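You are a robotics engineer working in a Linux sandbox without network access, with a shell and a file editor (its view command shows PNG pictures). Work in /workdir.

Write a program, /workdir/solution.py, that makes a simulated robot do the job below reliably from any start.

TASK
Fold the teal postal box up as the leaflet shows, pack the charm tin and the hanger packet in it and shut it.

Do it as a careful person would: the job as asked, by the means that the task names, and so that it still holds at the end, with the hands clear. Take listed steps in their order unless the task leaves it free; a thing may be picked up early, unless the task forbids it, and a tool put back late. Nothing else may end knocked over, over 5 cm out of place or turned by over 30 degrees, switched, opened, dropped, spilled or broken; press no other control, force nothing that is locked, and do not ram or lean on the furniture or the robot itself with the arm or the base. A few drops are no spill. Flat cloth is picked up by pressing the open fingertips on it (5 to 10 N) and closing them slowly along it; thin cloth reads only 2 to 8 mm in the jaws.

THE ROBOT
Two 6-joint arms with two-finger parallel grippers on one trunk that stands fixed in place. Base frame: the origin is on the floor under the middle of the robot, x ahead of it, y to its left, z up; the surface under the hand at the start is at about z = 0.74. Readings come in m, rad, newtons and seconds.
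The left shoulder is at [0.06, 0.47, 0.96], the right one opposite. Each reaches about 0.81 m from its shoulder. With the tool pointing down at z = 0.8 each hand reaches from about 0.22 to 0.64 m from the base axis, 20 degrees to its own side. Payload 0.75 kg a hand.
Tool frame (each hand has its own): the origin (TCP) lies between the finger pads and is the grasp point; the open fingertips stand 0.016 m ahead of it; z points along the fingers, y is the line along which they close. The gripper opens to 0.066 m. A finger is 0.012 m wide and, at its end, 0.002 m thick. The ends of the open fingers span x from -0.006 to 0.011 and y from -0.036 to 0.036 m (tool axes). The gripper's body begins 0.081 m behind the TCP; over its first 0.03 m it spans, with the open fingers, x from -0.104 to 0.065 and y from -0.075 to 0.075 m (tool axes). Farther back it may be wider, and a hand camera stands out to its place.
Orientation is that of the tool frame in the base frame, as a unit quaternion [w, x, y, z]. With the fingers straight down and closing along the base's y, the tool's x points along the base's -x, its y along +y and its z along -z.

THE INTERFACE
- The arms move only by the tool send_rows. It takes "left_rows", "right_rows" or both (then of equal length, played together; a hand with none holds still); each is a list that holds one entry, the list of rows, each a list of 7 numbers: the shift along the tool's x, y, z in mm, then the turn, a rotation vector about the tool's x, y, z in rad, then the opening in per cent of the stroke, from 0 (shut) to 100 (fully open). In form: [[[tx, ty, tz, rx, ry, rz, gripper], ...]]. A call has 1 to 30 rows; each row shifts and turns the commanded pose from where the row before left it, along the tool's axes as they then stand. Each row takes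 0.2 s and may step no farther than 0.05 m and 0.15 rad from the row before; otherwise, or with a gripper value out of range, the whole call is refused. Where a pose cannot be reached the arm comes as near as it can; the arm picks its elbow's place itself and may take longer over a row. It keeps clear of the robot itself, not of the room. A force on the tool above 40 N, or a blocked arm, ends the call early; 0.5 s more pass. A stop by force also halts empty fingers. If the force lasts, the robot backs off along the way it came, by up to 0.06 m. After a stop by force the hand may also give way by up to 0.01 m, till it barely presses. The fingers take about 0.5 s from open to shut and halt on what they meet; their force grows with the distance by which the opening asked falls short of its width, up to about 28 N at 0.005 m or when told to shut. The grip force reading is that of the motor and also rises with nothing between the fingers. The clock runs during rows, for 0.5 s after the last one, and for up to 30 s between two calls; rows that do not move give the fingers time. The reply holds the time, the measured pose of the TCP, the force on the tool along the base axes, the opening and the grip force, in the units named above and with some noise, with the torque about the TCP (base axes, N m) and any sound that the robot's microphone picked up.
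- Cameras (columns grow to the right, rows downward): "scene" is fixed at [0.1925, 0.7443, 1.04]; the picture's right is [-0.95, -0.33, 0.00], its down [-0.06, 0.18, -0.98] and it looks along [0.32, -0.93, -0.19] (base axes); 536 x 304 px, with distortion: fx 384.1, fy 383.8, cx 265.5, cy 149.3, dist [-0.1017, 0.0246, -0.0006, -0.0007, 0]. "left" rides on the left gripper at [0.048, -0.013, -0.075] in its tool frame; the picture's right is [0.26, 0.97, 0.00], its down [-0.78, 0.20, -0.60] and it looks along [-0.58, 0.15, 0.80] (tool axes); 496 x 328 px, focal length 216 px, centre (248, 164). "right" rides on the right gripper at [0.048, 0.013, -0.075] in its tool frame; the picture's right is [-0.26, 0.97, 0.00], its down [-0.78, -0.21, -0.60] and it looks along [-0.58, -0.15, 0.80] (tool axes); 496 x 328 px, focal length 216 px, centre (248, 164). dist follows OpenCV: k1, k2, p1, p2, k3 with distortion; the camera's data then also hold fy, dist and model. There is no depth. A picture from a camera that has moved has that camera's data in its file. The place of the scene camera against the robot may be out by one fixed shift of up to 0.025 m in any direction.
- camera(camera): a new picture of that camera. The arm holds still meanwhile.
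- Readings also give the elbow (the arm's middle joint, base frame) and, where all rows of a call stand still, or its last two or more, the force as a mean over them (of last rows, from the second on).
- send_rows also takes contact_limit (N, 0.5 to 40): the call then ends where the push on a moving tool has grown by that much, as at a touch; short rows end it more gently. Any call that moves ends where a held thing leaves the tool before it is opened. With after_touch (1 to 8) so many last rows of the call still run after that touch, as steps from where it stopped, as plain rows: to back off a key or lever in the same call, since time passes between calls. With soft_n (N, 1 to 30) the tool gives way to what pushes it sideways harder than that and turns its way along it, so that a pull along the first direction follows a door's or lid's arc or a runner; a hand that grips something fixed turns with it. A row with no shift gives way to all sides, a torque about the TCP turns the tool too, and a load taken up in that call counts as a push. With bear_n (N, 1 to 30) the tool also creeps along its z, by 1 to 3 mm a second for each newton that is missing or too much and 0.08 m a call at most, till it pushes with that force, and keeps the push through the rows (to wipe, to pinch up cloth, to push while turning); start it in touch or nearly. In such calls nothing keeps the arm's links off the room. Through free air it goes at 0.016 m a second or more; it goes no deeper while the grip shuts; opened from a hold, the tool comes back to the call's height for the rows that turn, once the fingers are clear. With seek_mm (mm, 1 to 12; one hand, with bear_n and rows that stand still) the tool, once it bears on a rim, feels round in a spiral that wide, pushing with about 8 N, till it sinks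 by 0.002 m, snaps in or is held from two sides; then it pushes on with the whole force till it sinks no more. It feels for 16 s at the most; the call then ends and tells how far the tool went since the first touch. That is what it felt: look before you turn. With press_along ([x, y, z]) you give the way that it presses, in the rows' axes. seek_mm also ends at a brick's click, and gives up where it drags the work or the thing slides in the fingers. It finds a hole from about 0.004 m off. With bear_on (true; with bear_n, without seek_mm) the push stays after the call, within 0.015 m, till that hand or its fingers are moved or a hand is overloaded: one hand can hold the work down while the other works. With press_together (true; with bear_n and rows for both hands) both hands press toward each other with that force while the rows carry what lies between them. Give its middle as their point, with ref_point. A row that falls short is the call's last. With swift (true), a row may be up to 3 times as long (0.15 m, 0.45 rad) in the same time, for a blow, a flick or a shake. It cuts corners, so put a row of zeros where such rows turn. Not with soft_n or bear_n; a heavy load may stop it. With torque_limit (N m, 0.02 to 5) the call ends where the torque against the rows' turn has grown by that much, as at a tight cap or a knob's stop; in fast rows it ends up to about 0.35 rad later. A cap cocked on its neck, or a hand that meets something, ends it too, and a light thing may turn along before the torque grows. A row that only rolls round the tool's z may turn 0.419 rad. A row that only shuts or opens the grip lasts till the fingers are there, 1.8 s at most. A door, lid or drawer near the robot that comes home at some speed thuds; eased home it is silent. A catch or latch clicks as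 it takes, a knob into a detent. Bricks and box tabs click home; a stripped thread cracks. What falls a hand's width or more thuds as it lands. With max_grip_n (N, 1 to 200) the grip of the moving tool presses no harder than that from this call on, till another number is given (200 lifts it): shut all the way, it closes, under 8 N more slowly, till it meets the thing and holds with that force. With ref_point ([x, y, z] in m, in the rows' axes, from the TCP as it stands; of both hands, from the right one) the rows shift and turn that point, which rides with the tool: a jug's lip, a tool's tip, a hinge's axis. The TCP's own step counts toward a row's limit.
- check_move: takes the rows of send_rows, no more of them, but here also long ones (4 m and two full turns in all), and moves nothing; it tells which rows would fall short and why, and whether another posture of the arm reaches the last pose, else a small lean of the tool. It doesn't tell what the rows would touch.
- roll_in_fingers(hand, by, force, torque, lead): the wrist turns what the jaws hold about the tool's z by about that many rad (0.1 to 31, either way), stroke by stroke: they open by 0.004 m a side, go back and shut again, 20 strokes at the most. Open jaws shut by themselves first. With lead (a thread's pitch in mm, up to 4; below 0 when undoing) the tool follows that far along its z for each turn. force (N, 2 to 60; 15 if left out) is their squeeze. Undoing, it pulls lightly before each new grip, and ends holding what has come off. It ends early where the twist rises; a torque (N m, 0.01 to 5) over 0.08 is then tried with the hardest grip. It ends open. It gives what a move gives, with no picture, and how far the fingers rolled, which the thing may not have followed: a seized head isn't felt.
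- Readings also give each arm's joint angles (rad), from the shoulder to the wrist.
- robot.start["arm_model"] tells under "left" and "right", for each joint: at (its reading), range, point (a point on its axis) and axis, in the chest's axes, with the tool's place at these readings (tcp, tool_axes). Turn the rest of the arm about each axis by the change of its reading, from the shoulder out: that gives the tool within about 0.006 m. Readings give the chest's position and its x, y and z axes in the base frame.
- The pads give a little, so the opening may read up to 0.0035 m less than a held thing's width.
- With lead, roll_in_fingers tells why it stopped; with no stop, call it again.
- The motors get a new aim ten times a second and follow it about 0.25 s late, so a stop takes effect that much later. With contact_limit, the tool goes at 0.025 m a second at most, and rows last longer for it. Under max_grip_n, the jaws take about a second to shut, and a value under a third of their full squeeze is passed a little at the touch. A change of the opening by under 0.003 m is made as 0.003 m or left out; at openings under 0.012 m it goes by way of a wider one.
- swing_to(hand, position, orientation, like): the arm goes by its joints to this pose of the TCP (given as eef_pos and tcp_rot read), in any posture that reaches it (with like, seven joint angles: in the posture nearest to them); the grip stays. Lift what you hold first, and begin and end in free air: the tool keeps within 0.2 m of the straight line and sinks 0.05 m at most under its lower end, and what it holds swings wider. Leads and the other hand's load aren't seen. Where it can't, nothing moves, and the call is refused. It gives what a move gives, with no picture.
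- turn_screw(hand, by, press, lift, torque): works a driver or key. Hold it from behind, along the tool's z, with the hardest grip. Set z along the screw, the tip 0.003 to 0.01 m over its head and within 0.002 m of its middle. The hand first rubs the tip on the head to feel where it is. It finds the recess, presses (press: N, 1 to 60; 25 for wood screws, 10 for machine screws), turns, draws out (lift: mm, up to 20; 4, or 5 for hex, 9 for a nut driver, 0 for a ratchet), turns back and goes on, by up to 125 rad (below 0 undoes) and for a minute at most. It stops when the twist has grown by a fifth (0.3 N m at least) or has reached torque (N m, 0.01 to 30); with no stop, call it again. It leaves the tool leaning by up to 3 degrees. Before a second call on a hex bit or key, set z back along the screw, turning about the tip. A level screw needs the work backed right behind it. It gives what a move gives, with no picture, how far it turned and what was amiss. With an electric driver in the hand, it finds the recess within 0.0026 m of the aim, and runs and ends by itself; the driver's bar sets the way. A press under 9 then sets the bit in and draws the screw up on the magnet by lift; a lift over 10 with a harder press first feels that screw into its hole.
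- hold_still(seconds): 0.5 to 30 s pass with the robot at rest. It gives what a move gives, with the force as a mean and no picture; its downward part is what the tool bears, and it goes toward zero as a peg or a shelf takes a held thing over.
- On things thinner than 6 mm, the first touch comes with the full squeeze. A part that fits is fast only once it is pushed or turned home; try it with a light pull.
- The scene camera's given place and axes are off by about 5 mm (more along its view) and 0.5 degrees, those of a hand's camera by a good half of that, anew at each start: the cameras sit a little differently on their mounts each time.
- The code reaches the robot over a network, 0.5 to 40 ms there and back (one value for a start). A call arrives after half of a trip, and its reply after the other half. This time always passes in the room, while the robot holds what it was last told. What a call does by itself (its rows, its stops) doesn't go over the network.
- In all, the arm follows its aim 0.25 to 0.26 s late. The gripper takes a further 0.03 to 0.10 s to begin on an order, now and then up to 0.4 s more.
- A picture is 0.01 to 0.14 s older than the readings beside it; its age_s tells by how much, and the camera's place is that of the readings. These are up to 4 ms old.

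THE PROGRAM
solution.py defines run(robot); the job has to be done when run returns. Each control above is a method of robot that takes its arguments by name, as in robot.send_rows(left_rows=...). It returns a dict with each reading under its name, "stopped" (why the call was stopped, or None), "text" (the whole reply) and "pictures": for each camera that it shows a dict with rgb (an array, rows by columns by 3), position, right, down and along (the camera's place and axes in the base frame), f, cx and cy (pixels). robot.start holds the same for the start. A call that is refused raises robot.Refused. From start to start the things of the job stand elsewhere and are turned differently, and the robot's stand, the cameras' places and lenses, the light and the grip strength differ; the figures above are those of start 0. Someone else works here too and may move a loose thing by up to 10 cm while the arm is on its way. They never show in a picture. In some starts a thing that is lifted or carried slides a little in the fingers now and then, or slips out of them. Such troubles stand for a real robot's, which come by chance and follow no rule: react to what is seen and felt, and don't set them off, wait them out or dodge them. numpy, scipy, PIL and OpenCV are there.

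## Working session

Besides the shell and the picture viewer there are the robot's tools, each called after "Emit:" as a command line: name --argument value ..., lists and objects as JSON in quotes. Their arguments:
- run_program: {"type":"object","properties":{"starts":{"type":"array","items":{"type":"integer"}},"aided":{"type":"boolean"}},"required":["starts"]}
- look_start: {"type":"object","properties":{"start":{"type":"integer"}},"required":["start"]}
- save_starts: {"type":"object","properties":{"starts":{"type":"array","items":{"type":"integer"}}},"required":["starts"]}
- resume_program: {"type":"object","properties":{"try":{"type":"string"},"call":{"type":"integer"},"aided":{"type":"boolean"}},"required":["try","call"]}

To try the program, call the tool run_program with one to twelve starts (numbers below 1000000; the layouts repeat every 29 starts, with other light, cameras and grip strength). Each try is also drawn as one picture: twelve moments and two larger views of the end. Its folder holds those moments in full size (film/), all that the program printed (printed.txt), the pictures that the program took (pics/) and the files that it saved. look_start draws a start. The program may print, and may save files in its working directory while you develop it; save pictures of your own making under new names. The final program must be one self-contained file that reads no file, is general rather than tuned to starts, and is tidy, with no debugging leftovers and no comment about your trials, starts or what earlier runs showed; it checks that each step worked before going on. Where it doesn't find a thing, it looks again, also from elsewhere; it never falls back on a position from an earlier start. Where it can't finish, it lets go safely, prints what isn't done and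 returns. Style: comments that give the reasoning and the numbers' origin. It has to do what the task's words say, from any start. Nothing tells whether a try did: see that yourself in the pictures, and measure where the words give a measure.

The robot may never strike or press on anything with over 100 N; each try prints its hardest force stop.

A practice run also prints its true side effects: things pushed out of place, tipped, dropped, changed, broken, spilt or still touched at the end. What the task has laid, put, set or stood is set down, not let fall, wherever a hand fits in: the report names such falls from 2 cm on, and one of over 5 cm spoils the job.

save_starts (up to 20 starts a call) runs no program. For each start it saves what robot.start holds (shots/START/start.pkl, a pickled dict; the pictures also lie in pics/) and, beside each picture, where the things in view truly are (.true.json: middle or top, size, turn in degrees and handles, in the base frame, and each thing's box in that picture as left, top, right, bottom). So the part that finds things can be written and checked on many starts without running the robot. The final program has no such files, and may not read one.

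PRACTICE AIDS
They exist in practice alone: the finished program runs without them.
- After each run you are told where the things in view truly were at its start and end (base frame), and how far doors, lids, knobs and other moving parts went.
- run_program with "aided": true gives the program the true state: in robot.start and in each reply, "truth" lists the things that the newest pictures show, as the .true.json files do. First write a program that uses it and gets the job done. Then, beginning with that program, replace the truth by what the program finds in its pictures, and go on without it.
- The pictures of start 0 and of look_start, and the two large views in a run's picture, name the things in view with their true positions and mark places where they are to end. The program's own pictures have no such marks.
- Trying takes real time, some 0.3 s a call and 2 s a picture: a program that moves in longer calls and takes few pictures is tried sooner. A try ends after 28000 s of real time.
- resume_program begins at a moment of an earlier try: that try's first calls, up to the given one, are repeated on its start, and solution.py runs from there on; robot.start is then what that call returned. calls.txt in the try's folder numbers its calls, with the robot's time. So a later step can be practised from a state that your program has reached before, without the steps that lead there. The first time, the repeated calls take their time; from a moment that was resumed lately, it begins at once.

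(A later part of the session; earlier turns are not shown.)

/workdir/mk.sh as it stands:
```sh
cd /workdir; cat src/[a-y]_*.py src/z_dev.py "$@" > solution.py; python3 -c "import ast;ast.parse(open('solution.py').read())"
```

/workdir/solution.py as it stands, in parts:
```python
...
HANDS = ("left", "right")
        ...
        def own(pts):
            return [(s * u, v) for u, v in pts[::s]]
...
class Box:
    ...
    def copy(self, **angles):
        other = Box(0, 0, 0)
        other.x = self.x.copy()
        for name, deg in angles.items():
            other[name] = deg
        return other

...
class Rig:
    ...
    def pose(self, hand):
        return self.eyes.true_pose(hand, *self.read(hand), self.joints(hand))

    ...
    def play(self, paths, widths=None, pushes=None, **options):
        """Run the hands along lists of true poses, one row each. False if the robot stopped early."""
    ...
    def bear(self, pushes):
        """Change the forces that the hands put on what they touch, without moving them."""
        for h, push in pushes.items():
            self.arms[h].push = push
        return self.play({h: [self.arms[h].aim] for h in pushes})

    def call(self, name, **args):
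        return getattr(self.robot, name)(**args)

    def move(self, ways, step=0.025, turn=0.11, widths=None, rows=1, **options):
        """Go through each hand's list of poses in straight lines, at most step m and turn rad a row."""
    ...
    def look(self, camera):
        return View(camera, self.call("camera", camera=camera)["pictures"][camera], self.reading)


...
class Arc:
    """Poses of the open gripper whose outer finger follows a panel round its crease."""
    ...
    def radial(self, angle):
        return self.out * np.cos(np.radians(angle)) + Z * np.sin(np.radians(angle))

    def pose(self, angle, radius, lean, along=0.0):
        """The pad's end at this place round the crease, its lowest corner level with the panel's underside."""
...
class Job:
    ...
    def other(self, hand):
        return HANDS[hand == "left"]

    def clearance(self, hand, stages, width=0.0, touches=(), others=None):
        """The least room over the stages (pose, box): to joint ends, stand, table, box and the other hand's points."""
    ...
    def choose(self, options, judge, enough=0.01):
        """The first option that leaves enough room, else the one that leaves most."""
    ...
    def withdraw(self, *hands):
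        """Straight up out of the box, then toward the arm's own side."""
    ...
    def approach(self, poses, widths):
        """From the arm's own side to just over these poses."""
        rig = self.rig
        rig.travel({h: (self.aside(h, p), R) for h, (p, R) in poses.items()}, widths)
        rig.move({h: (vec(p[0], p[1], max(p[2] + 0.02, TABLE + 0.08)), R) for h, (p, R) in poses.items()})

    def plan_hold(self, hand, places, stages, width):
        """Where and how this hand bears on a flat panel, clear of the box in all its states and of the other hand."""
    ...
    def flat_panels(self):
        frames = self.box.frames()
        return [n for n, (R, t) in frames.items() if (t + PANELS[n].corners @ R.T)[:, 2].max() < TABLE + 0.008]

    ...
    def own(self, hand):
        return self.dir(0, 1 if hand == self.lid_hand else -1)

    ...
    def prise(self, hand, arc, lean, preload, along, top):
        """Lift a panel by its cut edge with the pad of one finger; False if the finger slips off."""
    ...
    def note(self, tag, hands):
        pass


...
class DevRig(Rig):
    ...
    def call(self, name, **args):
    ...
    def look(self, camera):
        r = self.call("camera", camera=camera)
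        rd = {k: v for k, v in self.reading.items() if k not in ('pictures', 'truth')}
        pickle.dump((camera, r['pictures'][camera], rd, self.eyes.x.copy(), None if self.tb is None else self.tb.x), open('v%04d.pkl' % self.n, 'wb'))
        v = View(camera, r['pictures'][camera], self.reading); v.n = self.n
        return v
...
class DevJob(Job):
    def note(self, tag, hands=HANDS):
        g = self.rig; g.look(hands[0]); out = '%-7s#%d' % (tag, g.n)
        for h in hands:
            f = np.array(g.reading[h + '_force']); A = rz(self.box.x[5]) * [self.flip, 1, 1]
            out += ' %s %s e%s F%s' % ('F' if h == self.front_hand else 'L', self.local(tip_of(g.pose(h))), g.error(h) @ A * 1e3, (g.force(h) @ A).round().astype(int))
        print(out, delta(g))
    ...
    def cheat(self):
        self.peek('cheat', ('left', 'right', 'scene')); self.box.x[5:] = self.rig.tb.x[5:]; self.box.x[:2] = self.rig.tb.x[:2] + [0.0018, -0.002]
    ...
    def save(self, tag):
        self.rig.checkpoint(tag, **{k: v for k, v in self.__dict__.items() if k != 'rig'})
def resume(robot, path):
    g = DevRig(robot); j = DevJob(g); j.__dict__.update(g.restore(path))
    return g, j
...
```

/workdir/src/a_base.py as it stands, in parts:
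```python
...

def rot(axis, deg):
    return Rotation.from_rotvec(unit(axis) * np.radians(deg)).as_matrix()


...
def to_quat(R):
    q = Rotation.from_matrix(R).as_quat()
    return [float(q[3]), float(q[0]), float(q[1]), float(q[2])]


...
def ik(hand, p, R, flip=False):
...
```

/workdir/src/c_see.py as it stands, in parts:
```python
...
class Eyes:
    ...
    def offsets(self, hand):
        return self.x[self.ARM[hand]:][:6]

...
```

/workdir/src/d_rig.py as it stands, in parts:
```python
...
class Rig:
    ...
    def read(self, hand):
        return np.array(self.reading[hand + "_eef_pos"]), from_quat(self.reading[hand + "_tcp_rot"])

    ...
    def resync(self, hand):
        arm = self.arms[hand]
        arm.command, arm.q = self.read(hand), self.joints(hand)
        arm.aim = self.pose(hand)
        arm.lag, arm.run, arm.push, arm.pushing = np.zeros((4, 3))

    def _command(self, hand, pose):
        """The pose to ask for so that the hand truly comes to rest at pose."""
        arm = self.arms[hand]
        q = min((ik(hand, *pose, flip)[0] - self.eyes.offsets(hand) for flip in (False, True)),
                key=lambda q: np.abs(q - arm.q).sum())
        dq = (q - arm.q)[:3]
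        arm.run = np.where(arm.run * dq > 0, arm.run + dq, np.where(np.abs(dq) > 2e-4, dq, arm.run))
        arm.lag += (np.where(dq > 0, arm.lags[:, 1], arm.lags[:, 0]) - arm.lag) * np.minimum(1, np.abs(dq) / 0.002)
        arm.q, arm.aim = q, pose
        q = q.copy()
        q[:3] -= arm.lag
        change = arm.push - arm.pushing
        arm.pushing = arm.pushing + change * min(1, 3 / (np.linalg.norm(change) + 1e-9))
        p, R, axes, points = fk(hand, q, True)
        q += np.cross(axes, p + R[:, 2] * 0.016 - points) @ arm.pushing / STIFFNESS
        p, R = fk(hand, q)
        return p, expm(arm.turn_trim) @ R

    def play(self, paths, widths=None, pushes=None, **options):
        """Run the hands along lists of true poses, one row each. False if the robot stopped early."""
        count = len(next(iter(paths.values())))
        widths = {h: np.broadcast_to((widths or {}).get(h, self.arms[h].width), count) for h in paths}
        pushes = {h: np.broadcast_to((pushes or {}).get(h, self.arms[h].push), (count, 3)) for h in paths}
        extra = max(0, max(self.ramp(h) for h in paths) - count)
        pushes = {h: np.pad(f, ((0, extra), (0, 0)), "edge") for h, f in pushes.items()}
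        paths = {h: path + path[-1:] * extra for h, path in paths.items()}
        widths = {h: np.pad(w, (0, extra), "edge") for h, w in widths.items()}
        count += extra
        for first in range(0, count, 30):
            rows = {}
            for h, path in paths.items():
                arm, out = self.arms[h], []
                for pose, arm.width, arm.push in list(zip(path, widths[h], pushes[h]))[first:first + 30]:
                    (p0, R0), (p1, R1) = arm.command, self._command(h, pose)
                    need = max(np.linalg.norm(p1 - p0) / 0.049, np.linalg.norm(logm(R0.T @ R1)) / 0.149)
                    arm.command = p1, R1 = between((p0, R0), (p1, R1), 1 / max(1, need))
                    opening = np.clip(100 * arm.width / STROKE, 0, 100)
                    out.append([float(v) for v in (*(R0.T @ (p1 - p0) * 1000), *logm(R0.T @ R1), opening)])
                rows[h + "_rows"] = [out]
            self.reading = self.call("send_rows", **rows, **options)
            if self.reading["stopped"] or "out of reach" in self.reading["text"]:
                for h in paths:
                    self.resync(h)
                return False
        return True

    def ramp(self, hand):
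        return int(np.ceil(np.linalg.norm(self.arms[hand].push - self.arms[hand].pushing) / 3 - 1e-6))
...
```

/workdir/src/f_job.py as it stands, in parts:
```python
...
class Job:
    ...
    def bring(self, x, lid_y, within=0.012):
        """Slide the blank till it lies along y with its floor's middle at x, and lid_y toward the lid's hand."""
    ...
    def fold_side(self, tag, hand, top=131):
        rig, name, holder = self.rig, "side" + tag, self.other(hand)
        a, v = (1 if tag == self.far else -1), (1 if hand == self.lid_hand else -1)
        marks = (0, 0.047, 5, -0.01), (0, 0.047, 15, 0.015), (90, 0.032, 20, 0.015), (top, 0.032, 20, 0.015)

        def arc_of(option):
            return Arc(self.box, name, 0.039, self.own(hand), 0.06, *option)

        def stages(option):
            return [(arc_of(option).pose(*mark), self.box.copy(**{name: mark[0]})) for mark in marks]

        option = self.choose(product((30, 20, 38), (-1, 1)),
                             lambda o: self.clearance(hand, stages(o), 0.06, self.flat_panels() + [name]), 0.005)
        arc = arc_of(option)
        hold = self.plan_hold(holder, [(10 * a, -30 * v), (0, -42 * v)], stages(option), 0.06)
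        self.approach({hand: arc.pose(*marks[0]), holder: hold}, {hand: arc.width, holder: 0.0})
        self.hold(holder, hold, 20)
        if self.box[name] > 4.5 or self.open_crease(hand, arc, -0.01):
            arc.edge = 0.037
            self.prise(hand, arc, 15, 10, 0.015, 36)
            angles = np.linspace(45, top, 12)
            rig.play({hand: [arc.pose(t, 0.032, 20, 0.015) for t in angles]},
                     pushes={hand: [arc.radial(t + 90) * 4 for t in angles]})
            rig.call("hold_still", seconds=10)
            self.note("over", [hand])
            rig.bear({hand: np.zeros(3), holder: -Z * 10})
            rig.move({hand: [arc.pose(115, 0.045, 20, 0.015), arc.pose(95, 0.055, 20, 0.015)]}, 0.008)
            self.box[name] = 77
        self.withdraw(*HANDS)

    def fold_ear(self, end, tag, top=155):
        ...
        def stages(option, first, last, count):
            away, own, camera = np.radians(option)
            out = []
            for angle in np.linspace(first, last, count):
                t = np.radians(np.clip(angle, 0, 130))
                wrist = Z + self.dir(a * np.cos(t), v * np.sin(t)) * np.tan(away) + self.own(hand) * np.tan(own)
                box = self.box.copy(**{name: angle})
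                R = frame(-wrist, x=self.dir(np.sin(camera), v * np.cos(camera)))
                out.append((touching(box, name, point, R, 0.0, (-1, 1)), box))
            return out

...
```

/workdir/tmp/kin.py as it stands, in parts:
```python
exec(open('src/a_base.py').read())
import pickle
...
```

```bash
cd /workdir/tmp; python3 vv.py 30 391 395 398 401 407 433 -c 3 -s 3 -crop 170 120 400 260; python3 - <<'E'
import json,glob
print(open(glob.glob('/workdir/shots/10/pics/*scene.true.json')[0]).read()[:3500])
E
```

```text
{"time_s": 0.0, "things": [{"name": "teal postal box", "centre": [0.332, -0.012, 0.741], "size": [0.153, 0.108, 0.003], "yaw": -106.0, "tilt": 0, "foot_top_z": [0.74, 0.743], "box": [270, 161, 341, 202]}, {"name": "charm tin", "centre": [0.35, 0.272, 0.748], "size": [0.05, 0.05, 0.017], "yaw": -37.0, "tilt": 0, "foot_top_z": [0.74, 0.757], "box": [234, 236, 262, 262]}, {"name": "teal postal box inside", "top": [0.333, -0.012, 0.743], "size": [0.126, 0.071], "yaw": -106.0}, {"name": "hanger packet", "centre": [0.331, -0.245, 0.748], "size": [0.053, 0.036, 0.017], "yaw": -1.0, "tilt": 0, "foot_top_z": [0.74, 0.757], "box": [322, 133, 343, 146]}, {"name": "teal postal box left side", "centre": [0.358, 0.081, 0.741], "moves": "turns", "axis": [0.96, -0.27, 0.0], "pivot": [0.352, 0.062, 0.741], "now": 0.0, "shut_open": [90.0, 0.0], "box": [260, 185, 306, 209]}, {"name": "teal postal box left front ear", "centre": [0.285, 0.101, 0.741], "handles": [[0.266, 0.098, 0.741]], "moves": "turns", "axis": [0.27, 0.96, 0.0], "pivot": [0.309, 0.095, 0.741], "now": -0.0, "shut_open": [90.0, 0.0], "box": [298, 201, 325, 216]}, {"name": "teal postal box right back ear", "centre": [0.376, -0.124, 0.741], "handles": [[0.393, -0.124, 0.741]], "moves": "turns", "axis":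 [-0.27, -0.96, 0.0], "pivot": [0.354, -0.119, 0.741], "now": 0.0, "shut_open": [90.0, 0.0], "box": [294, 152, 315, 161]}, {"name": "teal postal box left back ear", "centre": [0.428, 0.061, 0.741], "handles": [[0.441, 0.049, 0.741]], "moves": "turns", "axis": [-0.27, -0.96, 0.0], "pivot": [0.406, 0.068, 0.741], "now": 0.0, "shut_open": [90.0, 0.0], "box": [249, 179, 270, 192]}, {"name": "teal postal box right lid wing", "centre": [0.448, -0.133, 0.741], "handles": [[0.454, -0.144, 0.741]], "moves": "turns", "axis": [-0.96, 0.27, 0.0], "pivot": [0.449, -0.119, 0.741], "now": 0.0, "shut_open": [90.0, 0.0], "box": [269, 145, 293, 156]}, {"name": "teal postal box front wall", "centre": [0.261, 0.008, 0.741], "moves": "turns", "axis": [0.27, 0.96, 0.0], "pivot": [0.28, 0.003, 0.741], "now": -0.0, "shut_open": [90.0, 0.0], "box": [308, 174, 357, 208]}, {"name": "teal postal box right side", "centre": [0.306, -0.104, 0.741], "moves": "turns", "axis": [-0.96, 0.27, 0.0], "pivot": [0.311, -0.085, 0.741], "now": 0.0, "shut_open": [90.0, 0.0], "box": [307, 155, 349, 174]}, {"name": "teal postal box wall top", "centre": [0.239, 0.014, 0.741], "moves": "turns", "axis": [0.27, 0.96, 0.0], "pivot": [0.242, 0.013, 0.741], "now": -0.0, "shut_open": [90.0, 0.0], "box": [324, 180, 358, 209]}, {"name": "teal postal box inner wall", "centre": [0.217, 0.02, 0.741], "handles": [[0.206, 0.023, 0.741]], "moves": "turns", "axis": [0.27, 0.96, 0.0], "pivot": [0.235, 0.015, 0.741], "now": 0.0, "shut_open": [90.0, 0.0], "box": [326, 180, 367, 215]}, {"name": "teal postal box back wall", "centre": [0.403, -0.032, 0.741], "moves": "turns", "axis": [-0.27, -0.96, 0.0], "pivot": [0.384, -0.026, 0.741], "now": -0.0, "shut_open": [90.0, 0.0], "box": [258, 156, 306, 185]}, {"name": "teal postal box lid", "centre":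 [0.469, -0.05, 0.741], "moves": "turns", "axis": [-0.27, -0.96, 0.0], "pivot": [0.421, -0.037, 0.741], "now": -0.0, "shut_open": [90.0, 0.0], "box": [231, 147, 293, 179]}, {"name": "teal postal box left lid wing", "centre": [0.494, 0.032, 0.741], "handles": [[0.505, 0.039, 0.741]], "moves": "turns", "axis": [0.96, -0.27, 0.0], "pivot": [0.488, 0.019, 0.741], "now": 0.0, "shut_open": [90.0, 0.0], "box": [227, 167, 257, 18
```

View /workdir/tmp/m.png

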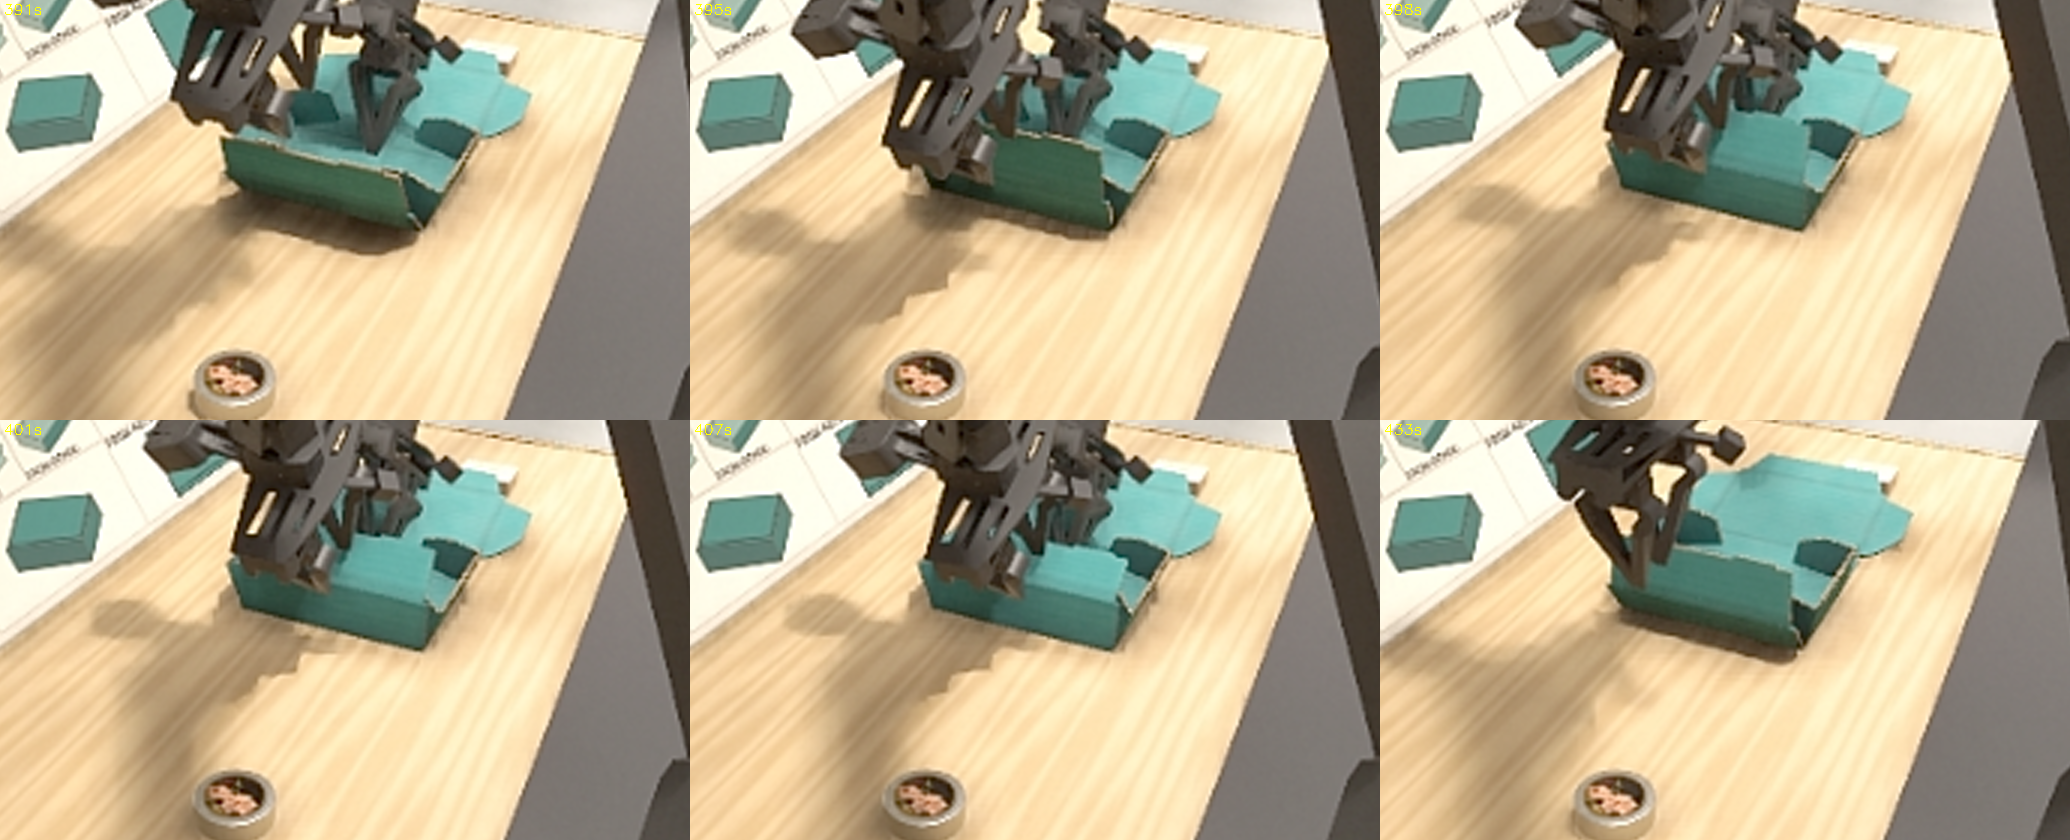

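```bash
cd /workdir/runs; grep -n -E "side[RL]=1[2-9][0-9]" */printed.txt | cut -c1-230 | head -40; cat 029_start10/printed.txt | cut -c1-200 | head -50
```

```text
024_start10/printed.txt:30:up120 #208 [30.9 16.  42.7] e [-1.9  0.9 -0.3] [ 15 -13  -6] sideL=125.1 [-2.8 -4.8] 0
024_start10/printed.txt:31:up132 #210 [26.5 16.1 39.6] e [-0.9  1.1  0.5] [ 14 -12  -5] sideL=134.2 [-2.8 -4.8] 0
027_start10/printed.txt:6:over   #182 F [-26.9 -14.1  38.4] e[0.8 0.8 0.3] F[ 1 -2 -1] (0.3940 0.0000 178.0) lid=10 sideR=136 fearR=-3 bearR=-3 
027_start10/printed.txt:15:over   #234 L [30.  16.5 38.4] e[ 2.1  1.5 -0.7] F[-4  0 -2] (0.3430 -0.0050 176.0) lid=11 sideR=80 sideL=127 
  cheat #246 (0.342 -0.004 176) lid=11 sideR=80 sideL=75 
  chose (20, 12, 90) 0.004
  chose ((-10, 25), 35, 0, -45) 0.013
ear    #256 F [ 61.1 -83.2  14.8] e[-2.7  5.6 -0.3] F[-4 -2  4] sideL=88 fearL=39 
ear    #258 F [ 40.3 -50.   22.7] e[-0.4  4.1  1.2] F[-2 -1  3] sideL=79 fearL=97 
ear    #260 F [ 59.8 -18.2  18.6] e[3.5 0.1 1.2] F[-1 -1  1] sideL=70 fearL=155 
  #263 ['left hand out of reach, approached as far as the arm can: row 10 (row 10: joint 6 at its end (1 is at the shoulder); short by 0.01 m and 0.017 rad)']
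  cheat #266 (0.340 -0.007 176) fearL=92 
  chose (20, 12, -90) 0.011
  chose ((-10, -25), 35, 0, -45) 0.013
ear    #277 L [62.1 82.6 20.3] e[-4.  -4.4  4.3] F[ 1 -4 -5] sideL=81 bearL=37 
ear    #279 L [43.3 50.9 29.8] e[-1.2 -3.1  5.7] F[ 3 -7 -8] sideL=77 bearL=93 
ear    #281 L [62.  21.  18.5] e[ 3.2  1.2 -0.2] F[0 0 1] sideL=69 bearL=157 
  cheat #287 (0.338 -0.003 176) bearL=93 
  cheat #307 (0.377 0.002 179) 
  chose (20, 12, -90) -0.004
  chose ((10, 25), 35, 0, 180) 0.010
ear    #318 F [-58.4 -86.5  16.9] e[3.9 1.7 2.8] F[0 0 0] (0.377 0.000 179) sideR=87 fearR=36 
ear    #320 F [-39.7 -50.2  19.8] e[-0.7  4.1  1.6] F[-2 -2  2] sideR=85 fearR=92 
ear    #322 F [-61.4 -15.3  13.2] e[-6.6  3.1 -2.4] F[-2 -2  3] sideR=75 fearR=164 
  cheat #328 (0.375 -0.003 179) fearR=96 
  chose (20, 12, -90) -0.018
  chose ((0, -40), 35, 0, -90) 0.018
  #335 ["right hand out of reach, approached as far as the arm can: row 4 (row 4: the arm would meet the robot's body; short by 0.012 m and 0.0 rad)"]
  #336 ["right hand out of reach, approached as far as the arm can: row 1 (row 1: the arm would meet the robot's body; short by 0.029 m and 0.017 rad)"]
ear    #337 L [-101.2   86.5   28.2] e[0. 0. 0.] F[0 0 0] 
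ear    #339 L [-43.1  50.7  13. ] e[-0.6 -3.7 -7.8] F[-10  17  25] sideR=87 bearR=93 
ear    #341 L [-61.3  17.8   5.9] e[ -4.2  -2.3 -11.1] F[-8 15 21] sideR=75 bearR=163 
  cheat #347 (0.373 0.000 179) sideR=71 bearR=98 
CHECKPOINT ears call 347
```

```bash
cd /workdir; python3 - <<'E'
import json,glob
d=json.load(open(glob.glob('/workdir/shots/10/pics/*scene.true.json')[0]))
for t in d['things']: print(t['name'], {k:v for k,v in t.items() if k not in('name','box','centre','axis','pivot')})
E
```

```text
teal postal box {'size': [0.153, 0.108, 0.003], 'yaw': -106.0, 'tilt': 0, 'foot_top_z': [0.74, 0.743]}
charm tin {'size': [0.05, 0.05, 0.017], 'yaw': -37.0, 'tilt': 0, 'foot_top_z': [0.74, 0.757]}
teal postal box inside {'top': [0.333, -0.012, 0.743], 'size': [0.126, 0.071], 'yaw': -106.0}
hanger packet {'size': [0.053, 0.036, 0.017], 'yaw': -1.0, 'tilt': 0, 'foot_top_z': [0.74, 0.757]}
teal postal box left side {'moves': 'turns', 'now': 0.0, 'shut_open': [90.0, 0.0]}
teal postal box left front ear {'handles': [[0.266, 0.098, 0.741]], 'moves': 'turns', 'now': -0.0, 'shut_open': [90.0, 0.0]}
teal postal box right back ear {'handles': [[0.393, -0.124, 0.741]], 'moves': 'turns', 'now': 0.0, 'shut_open': [90.0, 0.0]}
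teal postal box left back ear {'handles': [[0.441, 0.049, 0.741]], 'moves': 'turns', 'now': 0.0, 'shut_open': [90.0, 0.0]}
teal postal box right lid wing {'handles': [[0.454, -0.144, 0.741]], 'moves': 'turns', 'now': 0.0, 'shut_open': [90.0, 0.0]}
teal postal box front wall {'moves': 'turns', 'now': -0.0, 'shut_open': [90.0, 0.0]}
teal postal box right side {'moves': 'turns', 'now': 0.0, 'shut_open': [90.0, 0.0]}
teal postal box wall top {'moves': 'turns', 'now': -0.0, 'shut_open': [90.0, 0.0]}
teal postal box inner wall {'handles': [[0.206, 0.023, 0.741]], 'moves': 'turns', 'now': 0.0, 'shut_open': [90.0, 0.0]}
teal postal box back wall {'moves': 'turns', 'now': -0.0, 'shut_open': [90.0, 0.0]}
teal postal box lid {'moves': 'turns', 'now': -0.0, 'shut_open': [90.0, 0.0]}
teal postal box left lid wing {'handles': [[0.505, 0.039, 0.741]], 'moves': 'turns', 'now': 0.0, 'shut_open': [90.0, 0.0]}
```

```bash
cd /workdir; cat runs/027_start10/printed.txt | cut -c1-200; tail -12 runs/027_start10/solution.py; cat > tmp/e.py <<'E'
def fold_side(self, tag, hand, top=131):
    rig, name, holder = self.rig, "side" + tag, self.other(hand)
    a, v = (1 if tag == self.far else -1), (1 if hand == self.lid_hand else -1)
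    marks = (0, 0.047, 5, -0.01), (0, 0.047, 15, 0.015), (90, 0.032, 20, 0.015), (top, 0.032, 20, 0.015)
    def arc_of(option):
        return Arc(self.box, name, 0.039, self.own(hand), 0.06, *option)
    def stages(option):
        return [(arc_of(option).pose(*mark), self.box.copy(**{name: mark[0]})) for mark in marks]
    option = self.choose(product((30, 20, 38), (-1, 1)),
                         lambda o: self.clearance(hand, stages(o), 0.06, self.flat_panels() + [name]), 0.005)
    arc = arc_of(option)
    hold = self.plan_hold(holder, [(10 * a, -30 * v), (0, -42 * v)], stages(option), 0.06)
    self.approach({hand: arc.pose(*marks[0]), holder: hold}, {hand: arc.width, holder: 0.0})
    self.hold(holder, hold, 20)
    arc.edge = 0.037
    self.prise(hand, arc, 15, 10, 0.015, 36)
    for angles in (np.linspace(45, 125, 10), [130,135],[140,145],[150,155],[160,165]):
        rig.play({hand: [arc.pose(t, 0.032, 20, 0.015) for t in angles]},
                 pushes={hand: [arc.radial(t + 90) * 4 for t in angles]})
        self.note("o%d"%angles[-1], [hand]); rig.look('scene')
    rig.call("hold_still", seconds=10)
    self.note("over", [hand])
    rig.bear({hand: np.zeros(3), holder: -Z * 10})
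    rig.move({hand: [arc.pose(140, 0.036, 20, 0.015),arc.pose(115, 0.045, 20, 0.015), arc.pose(95, 0.055, 20, 0.015)]}, 0.008)
    self.withdraw(*HANDS)
    self.cheat()
    rig.call("hold_still", seconds=30)
    self.cheat()
def run(robot):
    g,j=resume(robot,'026_start10/ck_x.pkl')
    fold_side(j,'R',j.front_hand,165)
    j.save('s1')
E
sh mk.sh tmp/cal.py tmp/e.py
```

```text
  found #164 (0.3954 0.0010 -180.6) lid=10 sideR=7 m0.92 | true (0.3940 0.0030 180.0) lid=10 sideR=7
  chose (20, -1) 0.007
  chose ((-10, 30), 35, 0, 180) 0.012
loaded #177 F [-85.2 -14.2  11.7] e[-0.4  0.8  0.5] F[10  0 -6] (0.3930 0.0020 180.0) lid=10 sideR=7 
lifted #179 F [-77.1 -14.6  34.1] e[ 2.3 -0.5 -2.6] F[ 5 -6  4] (0.3940 0.0010 179.0) lid=10 sideR=38 
over   #182 F [-26.9 -14.1  38.4] e[0.8 0.8 0.3] F[ 1 -2 -1] (0.3940 0.0000 178.0) lid=10 sideR=136 fearR=-3 bearR=-3 
  cheat #188 true (0.3970 -0.0010 177.0) lid=10 sideR=80 0
  found #207 (0.3491 -0.0069 -182.9) lid=10 sideR=80 m0.70 | true (0.3450 -0.0050 178.0) lid=11 sideR=80
  chose (30, -1) 0.024
  chose ((10, -30), 35, 0, -90) 0.019
loaded #219 L [84.  -9.9  7.8] e[-1.6  0.1  1.1] F[-14  -4 -10] (0.3460 -0.0060 177.0) lid=11 sideR=80 
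lifted #221 L [79.1 -8.4 27.6] e[-1.1  1.5 -4. ] F[-16   1  -4] (0.3430 -0.0050 176.0) lid=11 sideR=80 sideL=25 
loaded #229 L [82.7 16.6 12.9] e[-2.1  1.6  0.7] F[ -6  -5 -11] (0.3430 -0.0050 176.0) lid=11 sideR=80 sideL=7 
lifted #231 L [77.1 16.5 33.8] e[-2.2 -0.  -4. ] F[-10   2   0] (0.3430 -0.0050 176.0) lid=11 sideR=80 sideL=34 
over   #234 L [30.  16.5 38.4] e[ 2.1  1.5 -0.7] F[-4  0 -2] (0.3430 -0.0050 176.0) lid=11 sideR=80 sideL=127 
  cheat #240 true (0.3420 -0.0040 176.0) lid=11 sideR=80 sideL=75 0
  seen #243 (0.3446 -0.0064 -184.7) lid=11 sideR=87 sideL=81 m0.77 | true (0.3420 -0.0040 176.0) lid=11 sideR=80 sideL=75 0
CHECKPOINT sides call 243
  chose (0, -20, -90) 0.010
  chose ((-10, 25), 35, 0, 180) 0.011
over   #253 F [ 62.7 -29.5  22. ] e[ 3.5 -0.5  0. ] F[-2 -2  3] (0.3420 -0.0050 176.0) lid=11 sideR=80 sideL=66 fearL=150 
  seen #258 (0.3433 -0.0079 -184.4) lid=11 sideR=87 sideL=71 fearL=86 m0.77 | true (0.3420 -0.0060 176.0) lid=11 sideR=80 sideL=66 fearL=88 0
  chose (0, -10, 90) 0.009
  chose ((10, 25), 35, 15, -90) 0.011
over   #271 F [-61.3 -27.2  18.8] e[-7.4  3.4 -1.3] F[ 0 -1  1] (0.3610 -0.0200 175.0) lid=11 sideR=99 sideL=66 fearL=88 
  seen #276 (0.3682 -0.0230 -189.9) lid=11 sideR=85 fearR=88 sideL=71 fearL=86 m0.85 | true (0.3670 -0.0210 170.0) lid=11 sideR=80 fearR=2 sideL=66 fearL=88 0
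  chose (0, 20, -90) 0.012
  chose ((0, -40), 35, 0, -90) 0.014
over   #288 L [66.9 27.9 23.5] e[ 1.3  0.2 -0.3] F[1 0 1] (0.3670 -0.0210 170.0) lid=12 sideR=80 fearR=2 sideL=65 fearL=88 bearL=158 
  seen #293 (0.3678 -0.0230 -189.8) lid=11 sideR=85 fearR=88 sideL=69 fearL=86 bearL=98 m0.95 | true (0.3670 -0.0190 170.0) lid=12 sideR=80 fearR=2 sideL=65 fearL=88 bearL=93 0
  chose (0, 10, 90) 0.007
  chose ((0, -40), 45, 0, 0) 0.010
over   #306 L [-63.3  28.9  20. ] e[-8.2 -1.2 -0.8] F[ 1 -1  0] (0.3850 -0.0070 176.0) lid=11 sideR=97 bearR=6 sideL=65 fearL=88 bearL=93 
  seen #311 (0.3870 -0.0108 -178.6) lid=11 sideR=86 fearR=88 bearR=88 sideL=69 fearL=86 bearL=98 m0.66 | true (0.3860 -0.0080 -178.0) lid=12 sideR=80 bearR=7 sideL=65 fearL=88 bearL=93 0
CHECKPOINT ears call 311
def run(robot):
    g,j=resume(robot,'026_start10/ck_x.pkl')
    j.box['lid']=10;j.box['side'+j.near]=7;j.find_flat()
    j.fold_side(j.near,'left');j.cheat()
    j.bring(0.345,0)
    j.fold_side(j.far,'right');j.cheat()
    j.observe(['left','right','scene'],sideL=8,sideR=8)
    j.save('sides')
    for end in ('fear','bear'):
        for tag in (j.far,j.near):
            j.fold_ear(end,tag);j.observe(['left','right','scene'],**{end+tag:15,'side'+tag:3})
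    j.save('ears')
```

Emit:
resume_program --try "026_start10" --call 161 --aided true

```text
start 10: the program ran to its end; ended at 262 s after 41 calls; force stops 0; side effects: none; picture: runs/031_start10/film.png
truly, at the start (base frame, m): teal postal box middle [0.332, -0.012, 0.741], turned -106.0 degrees; charm tin middle [0.35, 0.272, 0.748], turned -37.0 degrees; teal postal box inside top [0.333, -0.012, 0.743], turned -106.0 degrees; hanger packet middle [0.331, -0.245, 0.748], turned -1.0 degrees; teal postal box left side middle [0.358, 0.081, 0.741], turned to 0.0 degrees (shut 90.0, open 0.0); teal postal box left front ear middle [0.285, 0.101, 0.741], turned to -0.0 degrees (shut 90.0, open 0.0); teal postal box right back ear middle [0.376, -0.124, 0.741], turned to 0.0 degrees (shut 90.0, open 0.0); teal postal box left back ear middle [0.428, 0.061, 0.741], turned to 0.0 degrees (shut 90.0, open 0.0); teal postal box right lid wing middle [0.448, -0.133, 0.741], turned to 0.0 degrees (shut 90.0, open 0.0); teal postal box front wall middle [0.261, 0.008, 0.741], turned to -0.0 degrees (shut 90.0, open 0.0); teal postal box right side middle [0.306, -0.104, 0.741], turned to 0.0 degrees (shut 90.0, open 0.0); teal postal box wall top middle [0.239, 0.014, 0.741], turned to -0.0 degrees (shut 90.0, open 0.0); teal postal box inner wall middle [0.217, 0.02, 0.741], turned to 0.0 degrees (shut 90.0, open 0.0); teal postal box back wall middle [0.403, -0.032, 0.741], turned to -0.0 degrees (shut 90.0, open 0.0); teal postal box lid middle [0.469, -0.05, 0.741], turned to -0.0 degrees (shut 90.0, open 0.0); teal postal box left lid wing middle [0.494, 0.032, 0.741], turned to 0.0 degrees (shut 90.0, open 0.0)
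truly, at the end (base frame, m): teal postal box middle [0.397, -0.003, 0.742], turned 178.0 degrees; charm tin middle [0.35, 0.272, 0.748], turned -37.0 degrees; teal postal box inside top [0.397, -0.004, 0.743], turned 178.0 degrees; hanger packet middle [0.331, -0.245, 0.748], turned -1.0 degrees; teal postal box lid flap middle [0.389, -0.207, 0.762], turned to 0.9 degrees (shut 90.0, open 0.0); teal postal box lid middle [0.391, -0.144, 0.75], turned to 10.4 degrees (shut 90.0, open 0.0); teal postal box inner wall middle [0.402, 0.116, 0.742], turned to 0.0 degrees (shut 90.0, open 0.0); teal postal box right front ear middle [0.308, 0.069, 0.763], turned to -44.7 degrees (shut 90.0, open 0.0); teal postal box right lid wing middle [0.305, -0.143, 0.751], turned to 0.0 degrees (shut 90.0, open 0.0); teal postal box left lid wing middle [0.477, -0.15, 0.751], turned to 0.0 degrees (shut 90.0, open 0.0); teal postal box back wall middle [0.394, -0.076, 0.741], turned to -0.0 degrees (shut 90.0, open 0.0); teal postal box wall top middle [0.401, 0.094, 0.742], turned to -0.0 degrees (shut 90.0, open 0.0); teal postal box front wall middle [0.4, 0.071, 0.742], turned to 0.0 degrees (shut 90.0, open 0.0); teal postal box right back ear middle [0.304, -0.065, 0.762], turned to -44.8 degrees (shut 90.0, open 0.0); teal postal box left back ear middle [0.49, -0.08, 0.742], turned to 0.0 degrees (shut 90.0, open 0.0); teal postal box right side middle [0.322, 0.0, 0.761], turned to 95.7 degrees (shut 90.0, open 0.0)
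truly, parts that move: teal postal box left side turns from 90 (shut) to 0 (open) degrees: 0 at the start, 0 to 0 on the way, 0 at the end; teal postal box left front ear turns from 90 (shut) to 0 (open) degrees: -0 at the start, -0 to -0 on the way, 0 at the end; teal postal box right back ear turns from 90 (shut) to 0 (open) degrees: 0 at the start, -78.3 to 0 on the way, -44.8 at the end; teal postal box left back ear turns from 90 (shut) to 0 (open) degrees: 0 at the start, 0 to 0 on the way, 0 at the end; teal postal box right lid wing turns from 90 (shut) to 0 (open) degrees: 0 at the start, 0 to 0 on the way, 0 at the end; teal postal box front wall turns from 90 (shut) to 0 (open) degrees: -0 at the start, -0 to -0 on the way, 0 at the end; teal postal box right side turns from 90 (shut) to 0 (open) degrees: 0 at the start, 0 to 160.4 on the way, 95.7 at the end; teal postal box wall top turns from 90 (shut) to 0 (open) degrees: -0 at the start, -0 to -0 on the way, -0 at the end
  chose (20, -1) 0.010
  chose ((-10, 30), 45, 0, 0) 0.011
loaded #173 F [-86.7 -14.7  12. ] e[-1.9  0.4  0.7] F[12  2 -9] (0.394 0.001 179) lid=10 sideR=7 
lifted #175 F [-79.5 -15.   34.1] e[-0.1 -0.4 -2.7] F[ 8 -3  2] sideR=39 
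o125   #177 F [-30.5 -14.   39.6] e[-0.2  1.  -0.6] F[ 2 -3  0] sideR=130 
o135   #180 F [-28.2 -14.2  37.6] e[-2.2  0.7  0.9] F[ 5  3 -6] sideR=136 fearR=-2 bearR=-2 
o145   #183 F [-25.9 -13.4  35.2] e[-3.3  1.5  2.8] F[  7   5 -10] sideR=142 fearR=-14 bearR=-14 
o155   #186 F [-23.5 -13.1  32.6] e[-3.8  1.8  5.1] F[ 10   9 -15] sideR=148 fearR=-29 bearR=-29 
o165   #189 F [-20.7 -13.   26.9] e[-2.9  2.   4.7] F[  7   7 -13] sideR=160 fearR=-72 bearR=-72 
over   #192 F [-20.7 -13.   26.9] e[-2.9  2.   4.7] F[  7   7 -13] (0.395 -0.001 178) fearR=-78 bearR=-78 
  cheat #198 (0.397 -0.003 178) sideR=96 fearR=-45 bearR=-45 
  cheat #202 
CHECKPOINT s1 call 202
```

```bash
cd /workdir
python3 - <<'E'
import re
p='src/d_rig.py';s=open(p).read()
s=s.replace('''        q = min((ik(hand, *pose, flip)[0] - self.eyes.offsets(hand) for flip in (False, True)),
                key=lambda q: np.abs(q - arm.q).sum())
''','''        q = min((wrap(ik(hand, *pose, flip)[0] - self.eyes.offsets(hand) - arm.q) for flip in (False, True)),
                key=lambda step: np.abs(step).sum()) + arm.q
        q[[3, 5]] = np.clip(q[[3, 5]], -3.03, 3.03)
''')
s=s.replace('''                for h in paths:
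                    self.resync(h)
                return False
''','''                for h in paths:
                    self.resync(h)
                    if not self.reading["stopped"]:
                        self.restate(h)
                return False
''')
s=s.replace('''    def _command(self''','''    def restate(self, hand):
        """After a row fell short the robot's commanded pose isn't known; an absolute move makes it known again."""
        p, R = self.arms[hand].command
        try:
            self.reading = self.call("swing_to", hand=hand, position=p.tolist(), orientation=to_quat(R),
                                     like=list(self.reading[hand + "_joint angles"]))
        except self.robot.Refused:
            pass

    def _command(self''')
open(p,'w').write(s)
p='src/a_base.py';s=open(p).read()
s=s.replace('''def rot(axis''','''def wrap(angle):
    return (angle + np.pi) % (2 * np.pi) - np.pi


def rot(axis''')
open(p,'w').write(s)
p='src/f_job.py';s=open(p).read()
s=s.replace("def fold_side(self, tag, hand, top=131)","def fold_side(self, tag, hand, top=160)")
s=s.replace("angles = np.linspace(45, top, 12)","angles = np.linspace(45, top, 16)")
s=s.replace("[arc.pose(115, 0.045, 20, 0.015), arc.pose(95, 0.055, 20, 0.015)]","[arc.pose(135, 0.038, 20, 0.015), arc.pose(105, 0.055, 20, 0.015)]")
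s=s.replace("np.clip(angle, 0, 130)","np.clip(angle, -60, 130)")
open(p,'w').write(s)
E
cat > tmp/e.py <<'E'
def run(robot):
    g,j=resume(robot,'031_start10/ck_s1.pkl')
    j.bring(0.345,0)
    j.fold_side(j.far,'right',158);j.cheat()
    j.save('sides')
    for end in ('fear','bear'):
        j.fold_ear(end,j.far,150);j.cheat()
    j.bring(0.41,0)
    j.save('far')
    for end in ('fear','bear'):
        j.fold_ear(end,j.near,150);j.cheat()
    j.save('ears')
E
sh mk.sh tmp/cal.py tmp/e.py
```

```text
(no output)
```

Emit:
resume_program --try "031_start10" --call 202 --aided true

```text
start 10: the program ran to its end; ended at 495 s after 162 calls; force stops 0; side effects: none; picture: runs/032_start10/film.png
truly, at the start (base frame, m): teal postal box middle [0.332, -0.012, 0.741], turned -106.0 degrees; charm tin middle [0.35, 0.272, 0.748], turned -37.0 degrees; teal postal box inside top [0.333, -0.012, 0.743], turned -106.0 degrees; hanger packet middle [0.331, -0.245, 0.748], turned -1.0 degrees; teal postal box left side middle [0.358, 0.081, 0.741], turned to 0.0 degrees (shut 90.0, open 0.0); teal postal box left front ear middle [0.285, 0.101, 0.741], turned to -0.0 degrees (shut 90.0, open 0.0); teal postal box right back ear middle [0.376, -0.124, 0.741], turned to 0.0 degrees (shut 90.0, open 0.0); teal postal box left back ear middle [0.428, 0.061, 0.741], turned to 0.0 degrees (shut 90.0, open 0.0); teal postal box right lid wing middle [0.448, -0.133, 0.741], turned to 0.0 degrees (shut 90.0, open 0.0); teal postal box front wall middle [0.261, 0.008, 0.741], turned to -0.0 degrees (shut 90.0, open 0.0); teal postal box right side middle [0.306, -0.104, 0.741], turned to 0.0 degrees (shut 90.0, open 0.0); teal postal box wall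 top middle [0.239, 0.014, 0.741], turned to -0.0 degrees (shut 90.0, open 0.0); teal postal box inner wall middle [0.217, 0.02, 0.741], turned to 0.0 degrees (shut 90.0, open 0.0); teal postal box back wall middle [0.403, -0.032, 0.741], turned to -0.0 degrees (shut 90.0, open 0.0); teal postal box lid middle [0.469, -0.05, 0.741], turned to -0.0 degrees (shut 90.0, open 0.0); teal postal box left lid wing middle [0.494, 0.032, 0.741], turned to 0.0 degrees (shut 90.0, open 0.0)
truly, at the end (base frame, m): teal postal box middle [0.403, 0.003, 0.742], turned -180.0 degrees; charm tin middle [0.35, 0.272, 0.748], turned -37.0 degrees; teal postal box inside top [0.403, 0.001, 0.743], turned -180.0 degrees; hanger packet middle [0.331, -0.245, 0.748], turned -1.0 degrees; teal postal box lid flap middle [0.404, -0.202, 0.761], turned to 0.9 degrees (shut 90.0, open 0.0); teal postal box lid middle [0.403, -0.139, 0.75], turned to 9.7 degrees (shut 90.0, open 0.0); teal postal box right lid wing middle [0.318, -0.142, 0.75], turned to 0.0 degrees (shut 90.0, open 0.0); teal postal box inner wall middle [0.402, 0.122, 0.742], turned to 0.1 degrees (shut 90.0, open 0.0); teal postal box wall top middle [0.402, 0.099, 0.742], turned to -0.1 degrees (shut 90.0, open 0.0); teal postal box right back ear middle [0.33, -0.071, 0.761], turned to 4.7 degrees (shut 90.0, open 0.0); teal postal box front wall middle [0.403, 0.076, 0.742], turned to 0.0 degrees (shut 90.0, open 0.0); teal postal box left front ear middle [0.46, 0.054, 0.766], turned to 89.1 degrees (shut 90.0, open 0.0); teal postal box back wall middle [0.403, -0.071, 0.742], turned to -0.0 degrees (shut 90.0, open 0.0); teal postal box right front ear middle [0.329, 0.077, 0.761], turned to 4.7 degrees (shut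 90.0, open 0.0); teal postal box left lid wing middle [0.489, -0.141, 0.75], turned to 0.0 degrees (shut 90.0, open 0.0); teal postal box left back ear middle [0.462, -0.047, 0.765], turned to 91.6 degrees (shut 90.0, open 0.0)
truly, parts that move: teal postal box left side turns from 90 (shut) to 0 (open) degrees: 0 at the start, 0 to 141.2 on the way, 77 at the end; teal postal box left front ear turns from 90 (shut) to 0 (open) degrees: -0 at the start, -14.7 to 152.1 on the way, 89.1 at the end; teal postal box right back ear turns from 90 (shut) to 0 (open) degrees: 0 at the start, -78.3 to 20.1 on the way, 4.7 at the end; teal postal box left back ear turns from 90 (shut) to 0 (open) degrees: 0 at the start, -14.6 to 156.2 on the way, 91.6 at the end; teal postal box right lid wing turns from 90 (shut) to 0 (open) degrees: 0 at the start, 0 to 0 on the way, 0 at the end; teal postal box front wall turns from 90 (shut) to 0 (open) degrees: -0 at the start, -0.1 to -0 on the way, 0 at the end; teal postal box right side turns from 90 (shut) to 0 (open) degrees: 0 at the start, 0 to 160.4 on the way, 93.8 at the end; teal postal box wall top turns from 90 (shut) to 0 (open) degrees: -0 at the start, -0.1 to 0.1 on the way, -0.1 at the end
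[-4 -1 -9] sideL=141 fearL=-15 bearL=-15 
  cheat #253 (0.338 0.001 177) sideL=84 fearL=-1 bearL=-1 
CHECKPOINT sides call 253
  chose (27, 22, 135) 0.004
  chose ((-10, 25), 35, 0, -90) 0.016
ear    #264 F [ 52.6 -80.8  12.9] e[-5.3  4.8 -0.6] F[-1  0  2] fearL=46 
ear    #266 F [ 35.6 -51.5  17.2] e[-2.5  5.1  1.5] F[-1 -1  2] fearL=99 
ear    #268 F [ 53.4 -20.7  14.1] e[ 0.5 -1.6 -0. ] F[ 5  5 -3] sideL=79 fearL=150 
  cheat #274 (0.336 -0.001 178) fearL=89 
  chose (20, 12, -90) 0.010
  chose ((-10, -25), 35, 0, -45) 0.014
ear    #285 L [60.8 80.9 16.8] e[-2.1 -5.1  2.6] F[-2  0  0] sideL=82 bearL=41 
ear    #287 L [42.  50.5 22.3] e[ 0.7 -4.8  3.9] F[-2  1  0] bearL=96 
ear    #289 L [58.  21.4 16.8] e[3.2 0.5 0.9] F[0 0 1] sideL=77 bearL=155 
  cheat #295 (0.335 0.003 178) bearL=92 
  cheat #315 (0.408 0.002 180) lid=12 
CHECKPOINT far call 315
  chose (27, 22, -90) 0.007
  chose ((10, 25), 25, 0, 90) 0.012
ear    #326 F [-69.6 -91.5  14.6] e[ 6.8 -0.7  3.1] F[-1 -1  0] fearR=16 
  #327 ['left hand out of reach, approached as far as the arm can: row 5 (row 5: joint 6 at its end (1 is at the shoulder); short by 0.004 m and 0.14 rad)']
ear    #329 F [ -29.6 -102.6   13.6] e[-0.5 -0.9 -2.1] F[-1 -2  3] sideR=94 fearR=5 
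  #330 ['left hand out of reach, approached as far as the arm can: row 1 (row 1: joint 6 at its end (1 is at the shoulder); short by 0.004 m and 0.105 rad)']
ear    #332 F [ -34.4 -103.1    7.9] e[-0.5 -1.4 -2.4] F[-1 -1  3] 
  #334 ['left hand out of reach, approached as far as the arm can: row 1 (row 1: joint 6 at its end (1 is at the shoulder); short by 0.007 m and 0.105 rad)']
  cheat #339 (0.406 0.000 180) 
  chose (27, 22, -90) 0.001
  chose ((10, -25), 25, -15, 180) 0.011
ear    #351 L [-68.5  88.   17. ] e[ 8.4 -1.   5.4] F[-2  2 -2] (0.408 -0.004 179) bearR=20 
  #352 ['right hand out of reach, approached as far as the arm can: row 5 (row 5: joint 6 at its end (1 is at the shoulder); short by 0.004 m and 0.14 rad)']
ear    #354 L [-28.2  99.3  18.6] e[-0.5  0.1 -1.6] F[-2  2  4] bearR=5 
  #355 ['right hand out of reach, approached as far as the arm can: row 1 (row 1: joint 6 at its end (1 is at the shoulder); short by 0.004 m and 0.105 rad)']
ear    #357 L [-33.4 100.2  12.7] e[-0.6  0.1 -2.2] F[-2  3  5] 
  #359 ['right hand out of reach, approached as far as the arm can: row 1 (row 1: joint 6 at its end (1 is at the shoulder); short by 0.006 m and 0.105 rad)']
  cheat #364 (0.403 0.003 -180) lid=10 
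CHECKPOINT ears call 364
```

```bash
cd /workdir; head -12 runs/032_start10/printed.txt | cut -c1-160; cat > tmp/lg.py <<'E'
import sys,pickle,glob,numpy as np
np.set_printoptions(precision=2,suppress=True,linewidth=200)
f=open(glob.glob('/workdir/runs/%03d_*'%int(sys.argv[1]))[0]+'/log.pkl','rb');a,b,h=int(sys.argv[2]),int(sys.argv[3]),sys.argv[4]
while True:
    try: n,r,arms=pickle.load(f)
    except EOFError: break
    if a<=n<=b: print(n,'t%.1f'%r['time_s'],np.delete(r[h+'_joint angles'],2),arms[h]['d']['q'],np.array(r[h+'_force']),r[h+'_grip_width'])
E
python3 tmp/lg.py 32 322 330 left; python3 - <<'E'
import pickle
d=pickle.load(open('/workdir/shots/10/start.pkl','rb'))
print([j['range'] for j in d['arm_model']['left']['joints']] if 'joints' in d['arm_model']['left'] else d['arm_model']['left'])
E
```

```text
  cheat #222 (0.342 0.000 180) 
  chose (30, -1) 0.021
  chose ((10, -30), 35, 0, -90) 0.011
loaded #232 L [ 84.9 -10.4   7.8] e[-0.8 -0.3  1.3] F[-15  -2  -8] 
lifted #234 L [80.5 -9.9 30.3] e[ 0.3  0.5 -1.2] F[-17   1  -5] sideL=30 
loaded #242 L [83.2 16.  13.1] e[-1.7  1.   0.8] F[ -7  -4 -10] (0.340 0.000 179) sideL=10 
lifted #244 L [77.7 15.8 33.2] e[-1.7 -0.2 -4.7] F[-11   3   1] sideL=36 
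over   #247 L [28.5 15.2 34. ] e[9.  0.4 6.9] F[-4 -1 -9] sideL=141 fearL=-15 bearL=-15 
  cheat #253 (0.338 0.001 177) sideL=84 fearL=-1 bearL=-1 
CHECKPOINT sides call 253
  chose (27, 22, 135) 0.004
  chose ((-10, 25), 35, 0, -90) 0.016
322 t439.2 [ 1.17  0.67  1.63 -0.42  0.83  1.41] [ 1.18  0.67  1.63 -0.41  0.83  1.39] [-0.3  1.1  4.4] 0.0
323 t439.9 [ 1.18  0.67  1.63 -0.42  0.83  1.4 ] [ 1.18  0.67  1.63 -0.41  0.83  1.39] [-4.9 10.4  2.7] 0.0
324 t440.6 [ 1.18  0.66  1.63 -0.41  0.82  1.39] [ 1.18  0.67  1.63 -0.41  0.83  1.39] [  4.9 -12.5  -6.8] 0.0
325 t442.6 [ 1.02  0.53  2.09 -2.06  0.18  3.06] [ 1.03  0.53  2.09 -2.03  0.18  3.03] [ 2.1 -2.4 -1.5] 0.0
327 t444.1 [ 0.92  0.56  2.08 -2.71  0.22  3.06] [ 0.75  0.67  1.92 -1.52 -0.42  2.37] [-4.9  5.   6.3] 0.0
328 t444.9 [ 0.92  0.56  2.08 -2.71  0.22  3.06] [ 0.92  0.56  2.08 -2.71  0.22  3.06] [-0.3 -1.2  2.5] 0.0
330 t445.6 [ 0.92  0.56  2.06 -2.69  0.18  3.07] [ 0.75  0.84  1.49 -2.22 -0.81  3.03] [-6.7  4.4  4.9] 0.0
{'at': [0.91717, 0.33737, 0.00017, 1.31092, 0.00192, 1.51093, 0.91228], 'range': [[-3.05433, 3.05433], [-1.81514, 1.22173], [0.0, 0.0], [0.03491, 3.10669], [-3.05433, 3.05433], [-1.8326, 2.19911], [-3.05433, 3.05433]], 'point': [[0.06, 0.47, -0.048], [0.06, 0.47, 0.0], [0.06, 0.47, 0.0], [0.1545, 0.3466, 0.2634], [0.2758, 0.1883, 0.2479], [0.3364, 0.1091, 0.2402], [0.3352, 0.1105, 0.1355]], 'axis': [[0.0, 0.0, -1.0], [0.7938, 0.6081, 0.0], [0.0, 0.0, 0.0], [0.7938, 0.6081, 0.0], [-0.6063, 0.7915, 0.0773], [0.7938, 0.6082, -0.0019], [0.0121, -0.0127, 0.9998]], 'slides': [False, False, False, False, False, False, False], 'tcp': [0.3341, 0.1117, 0.0405], 'tool_axes': [[-0.9999, 0.0038, 0.0114], [0.004, 0.9999, 0.0127], [-0.0113, 0.0127, -0.9999]]}
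```

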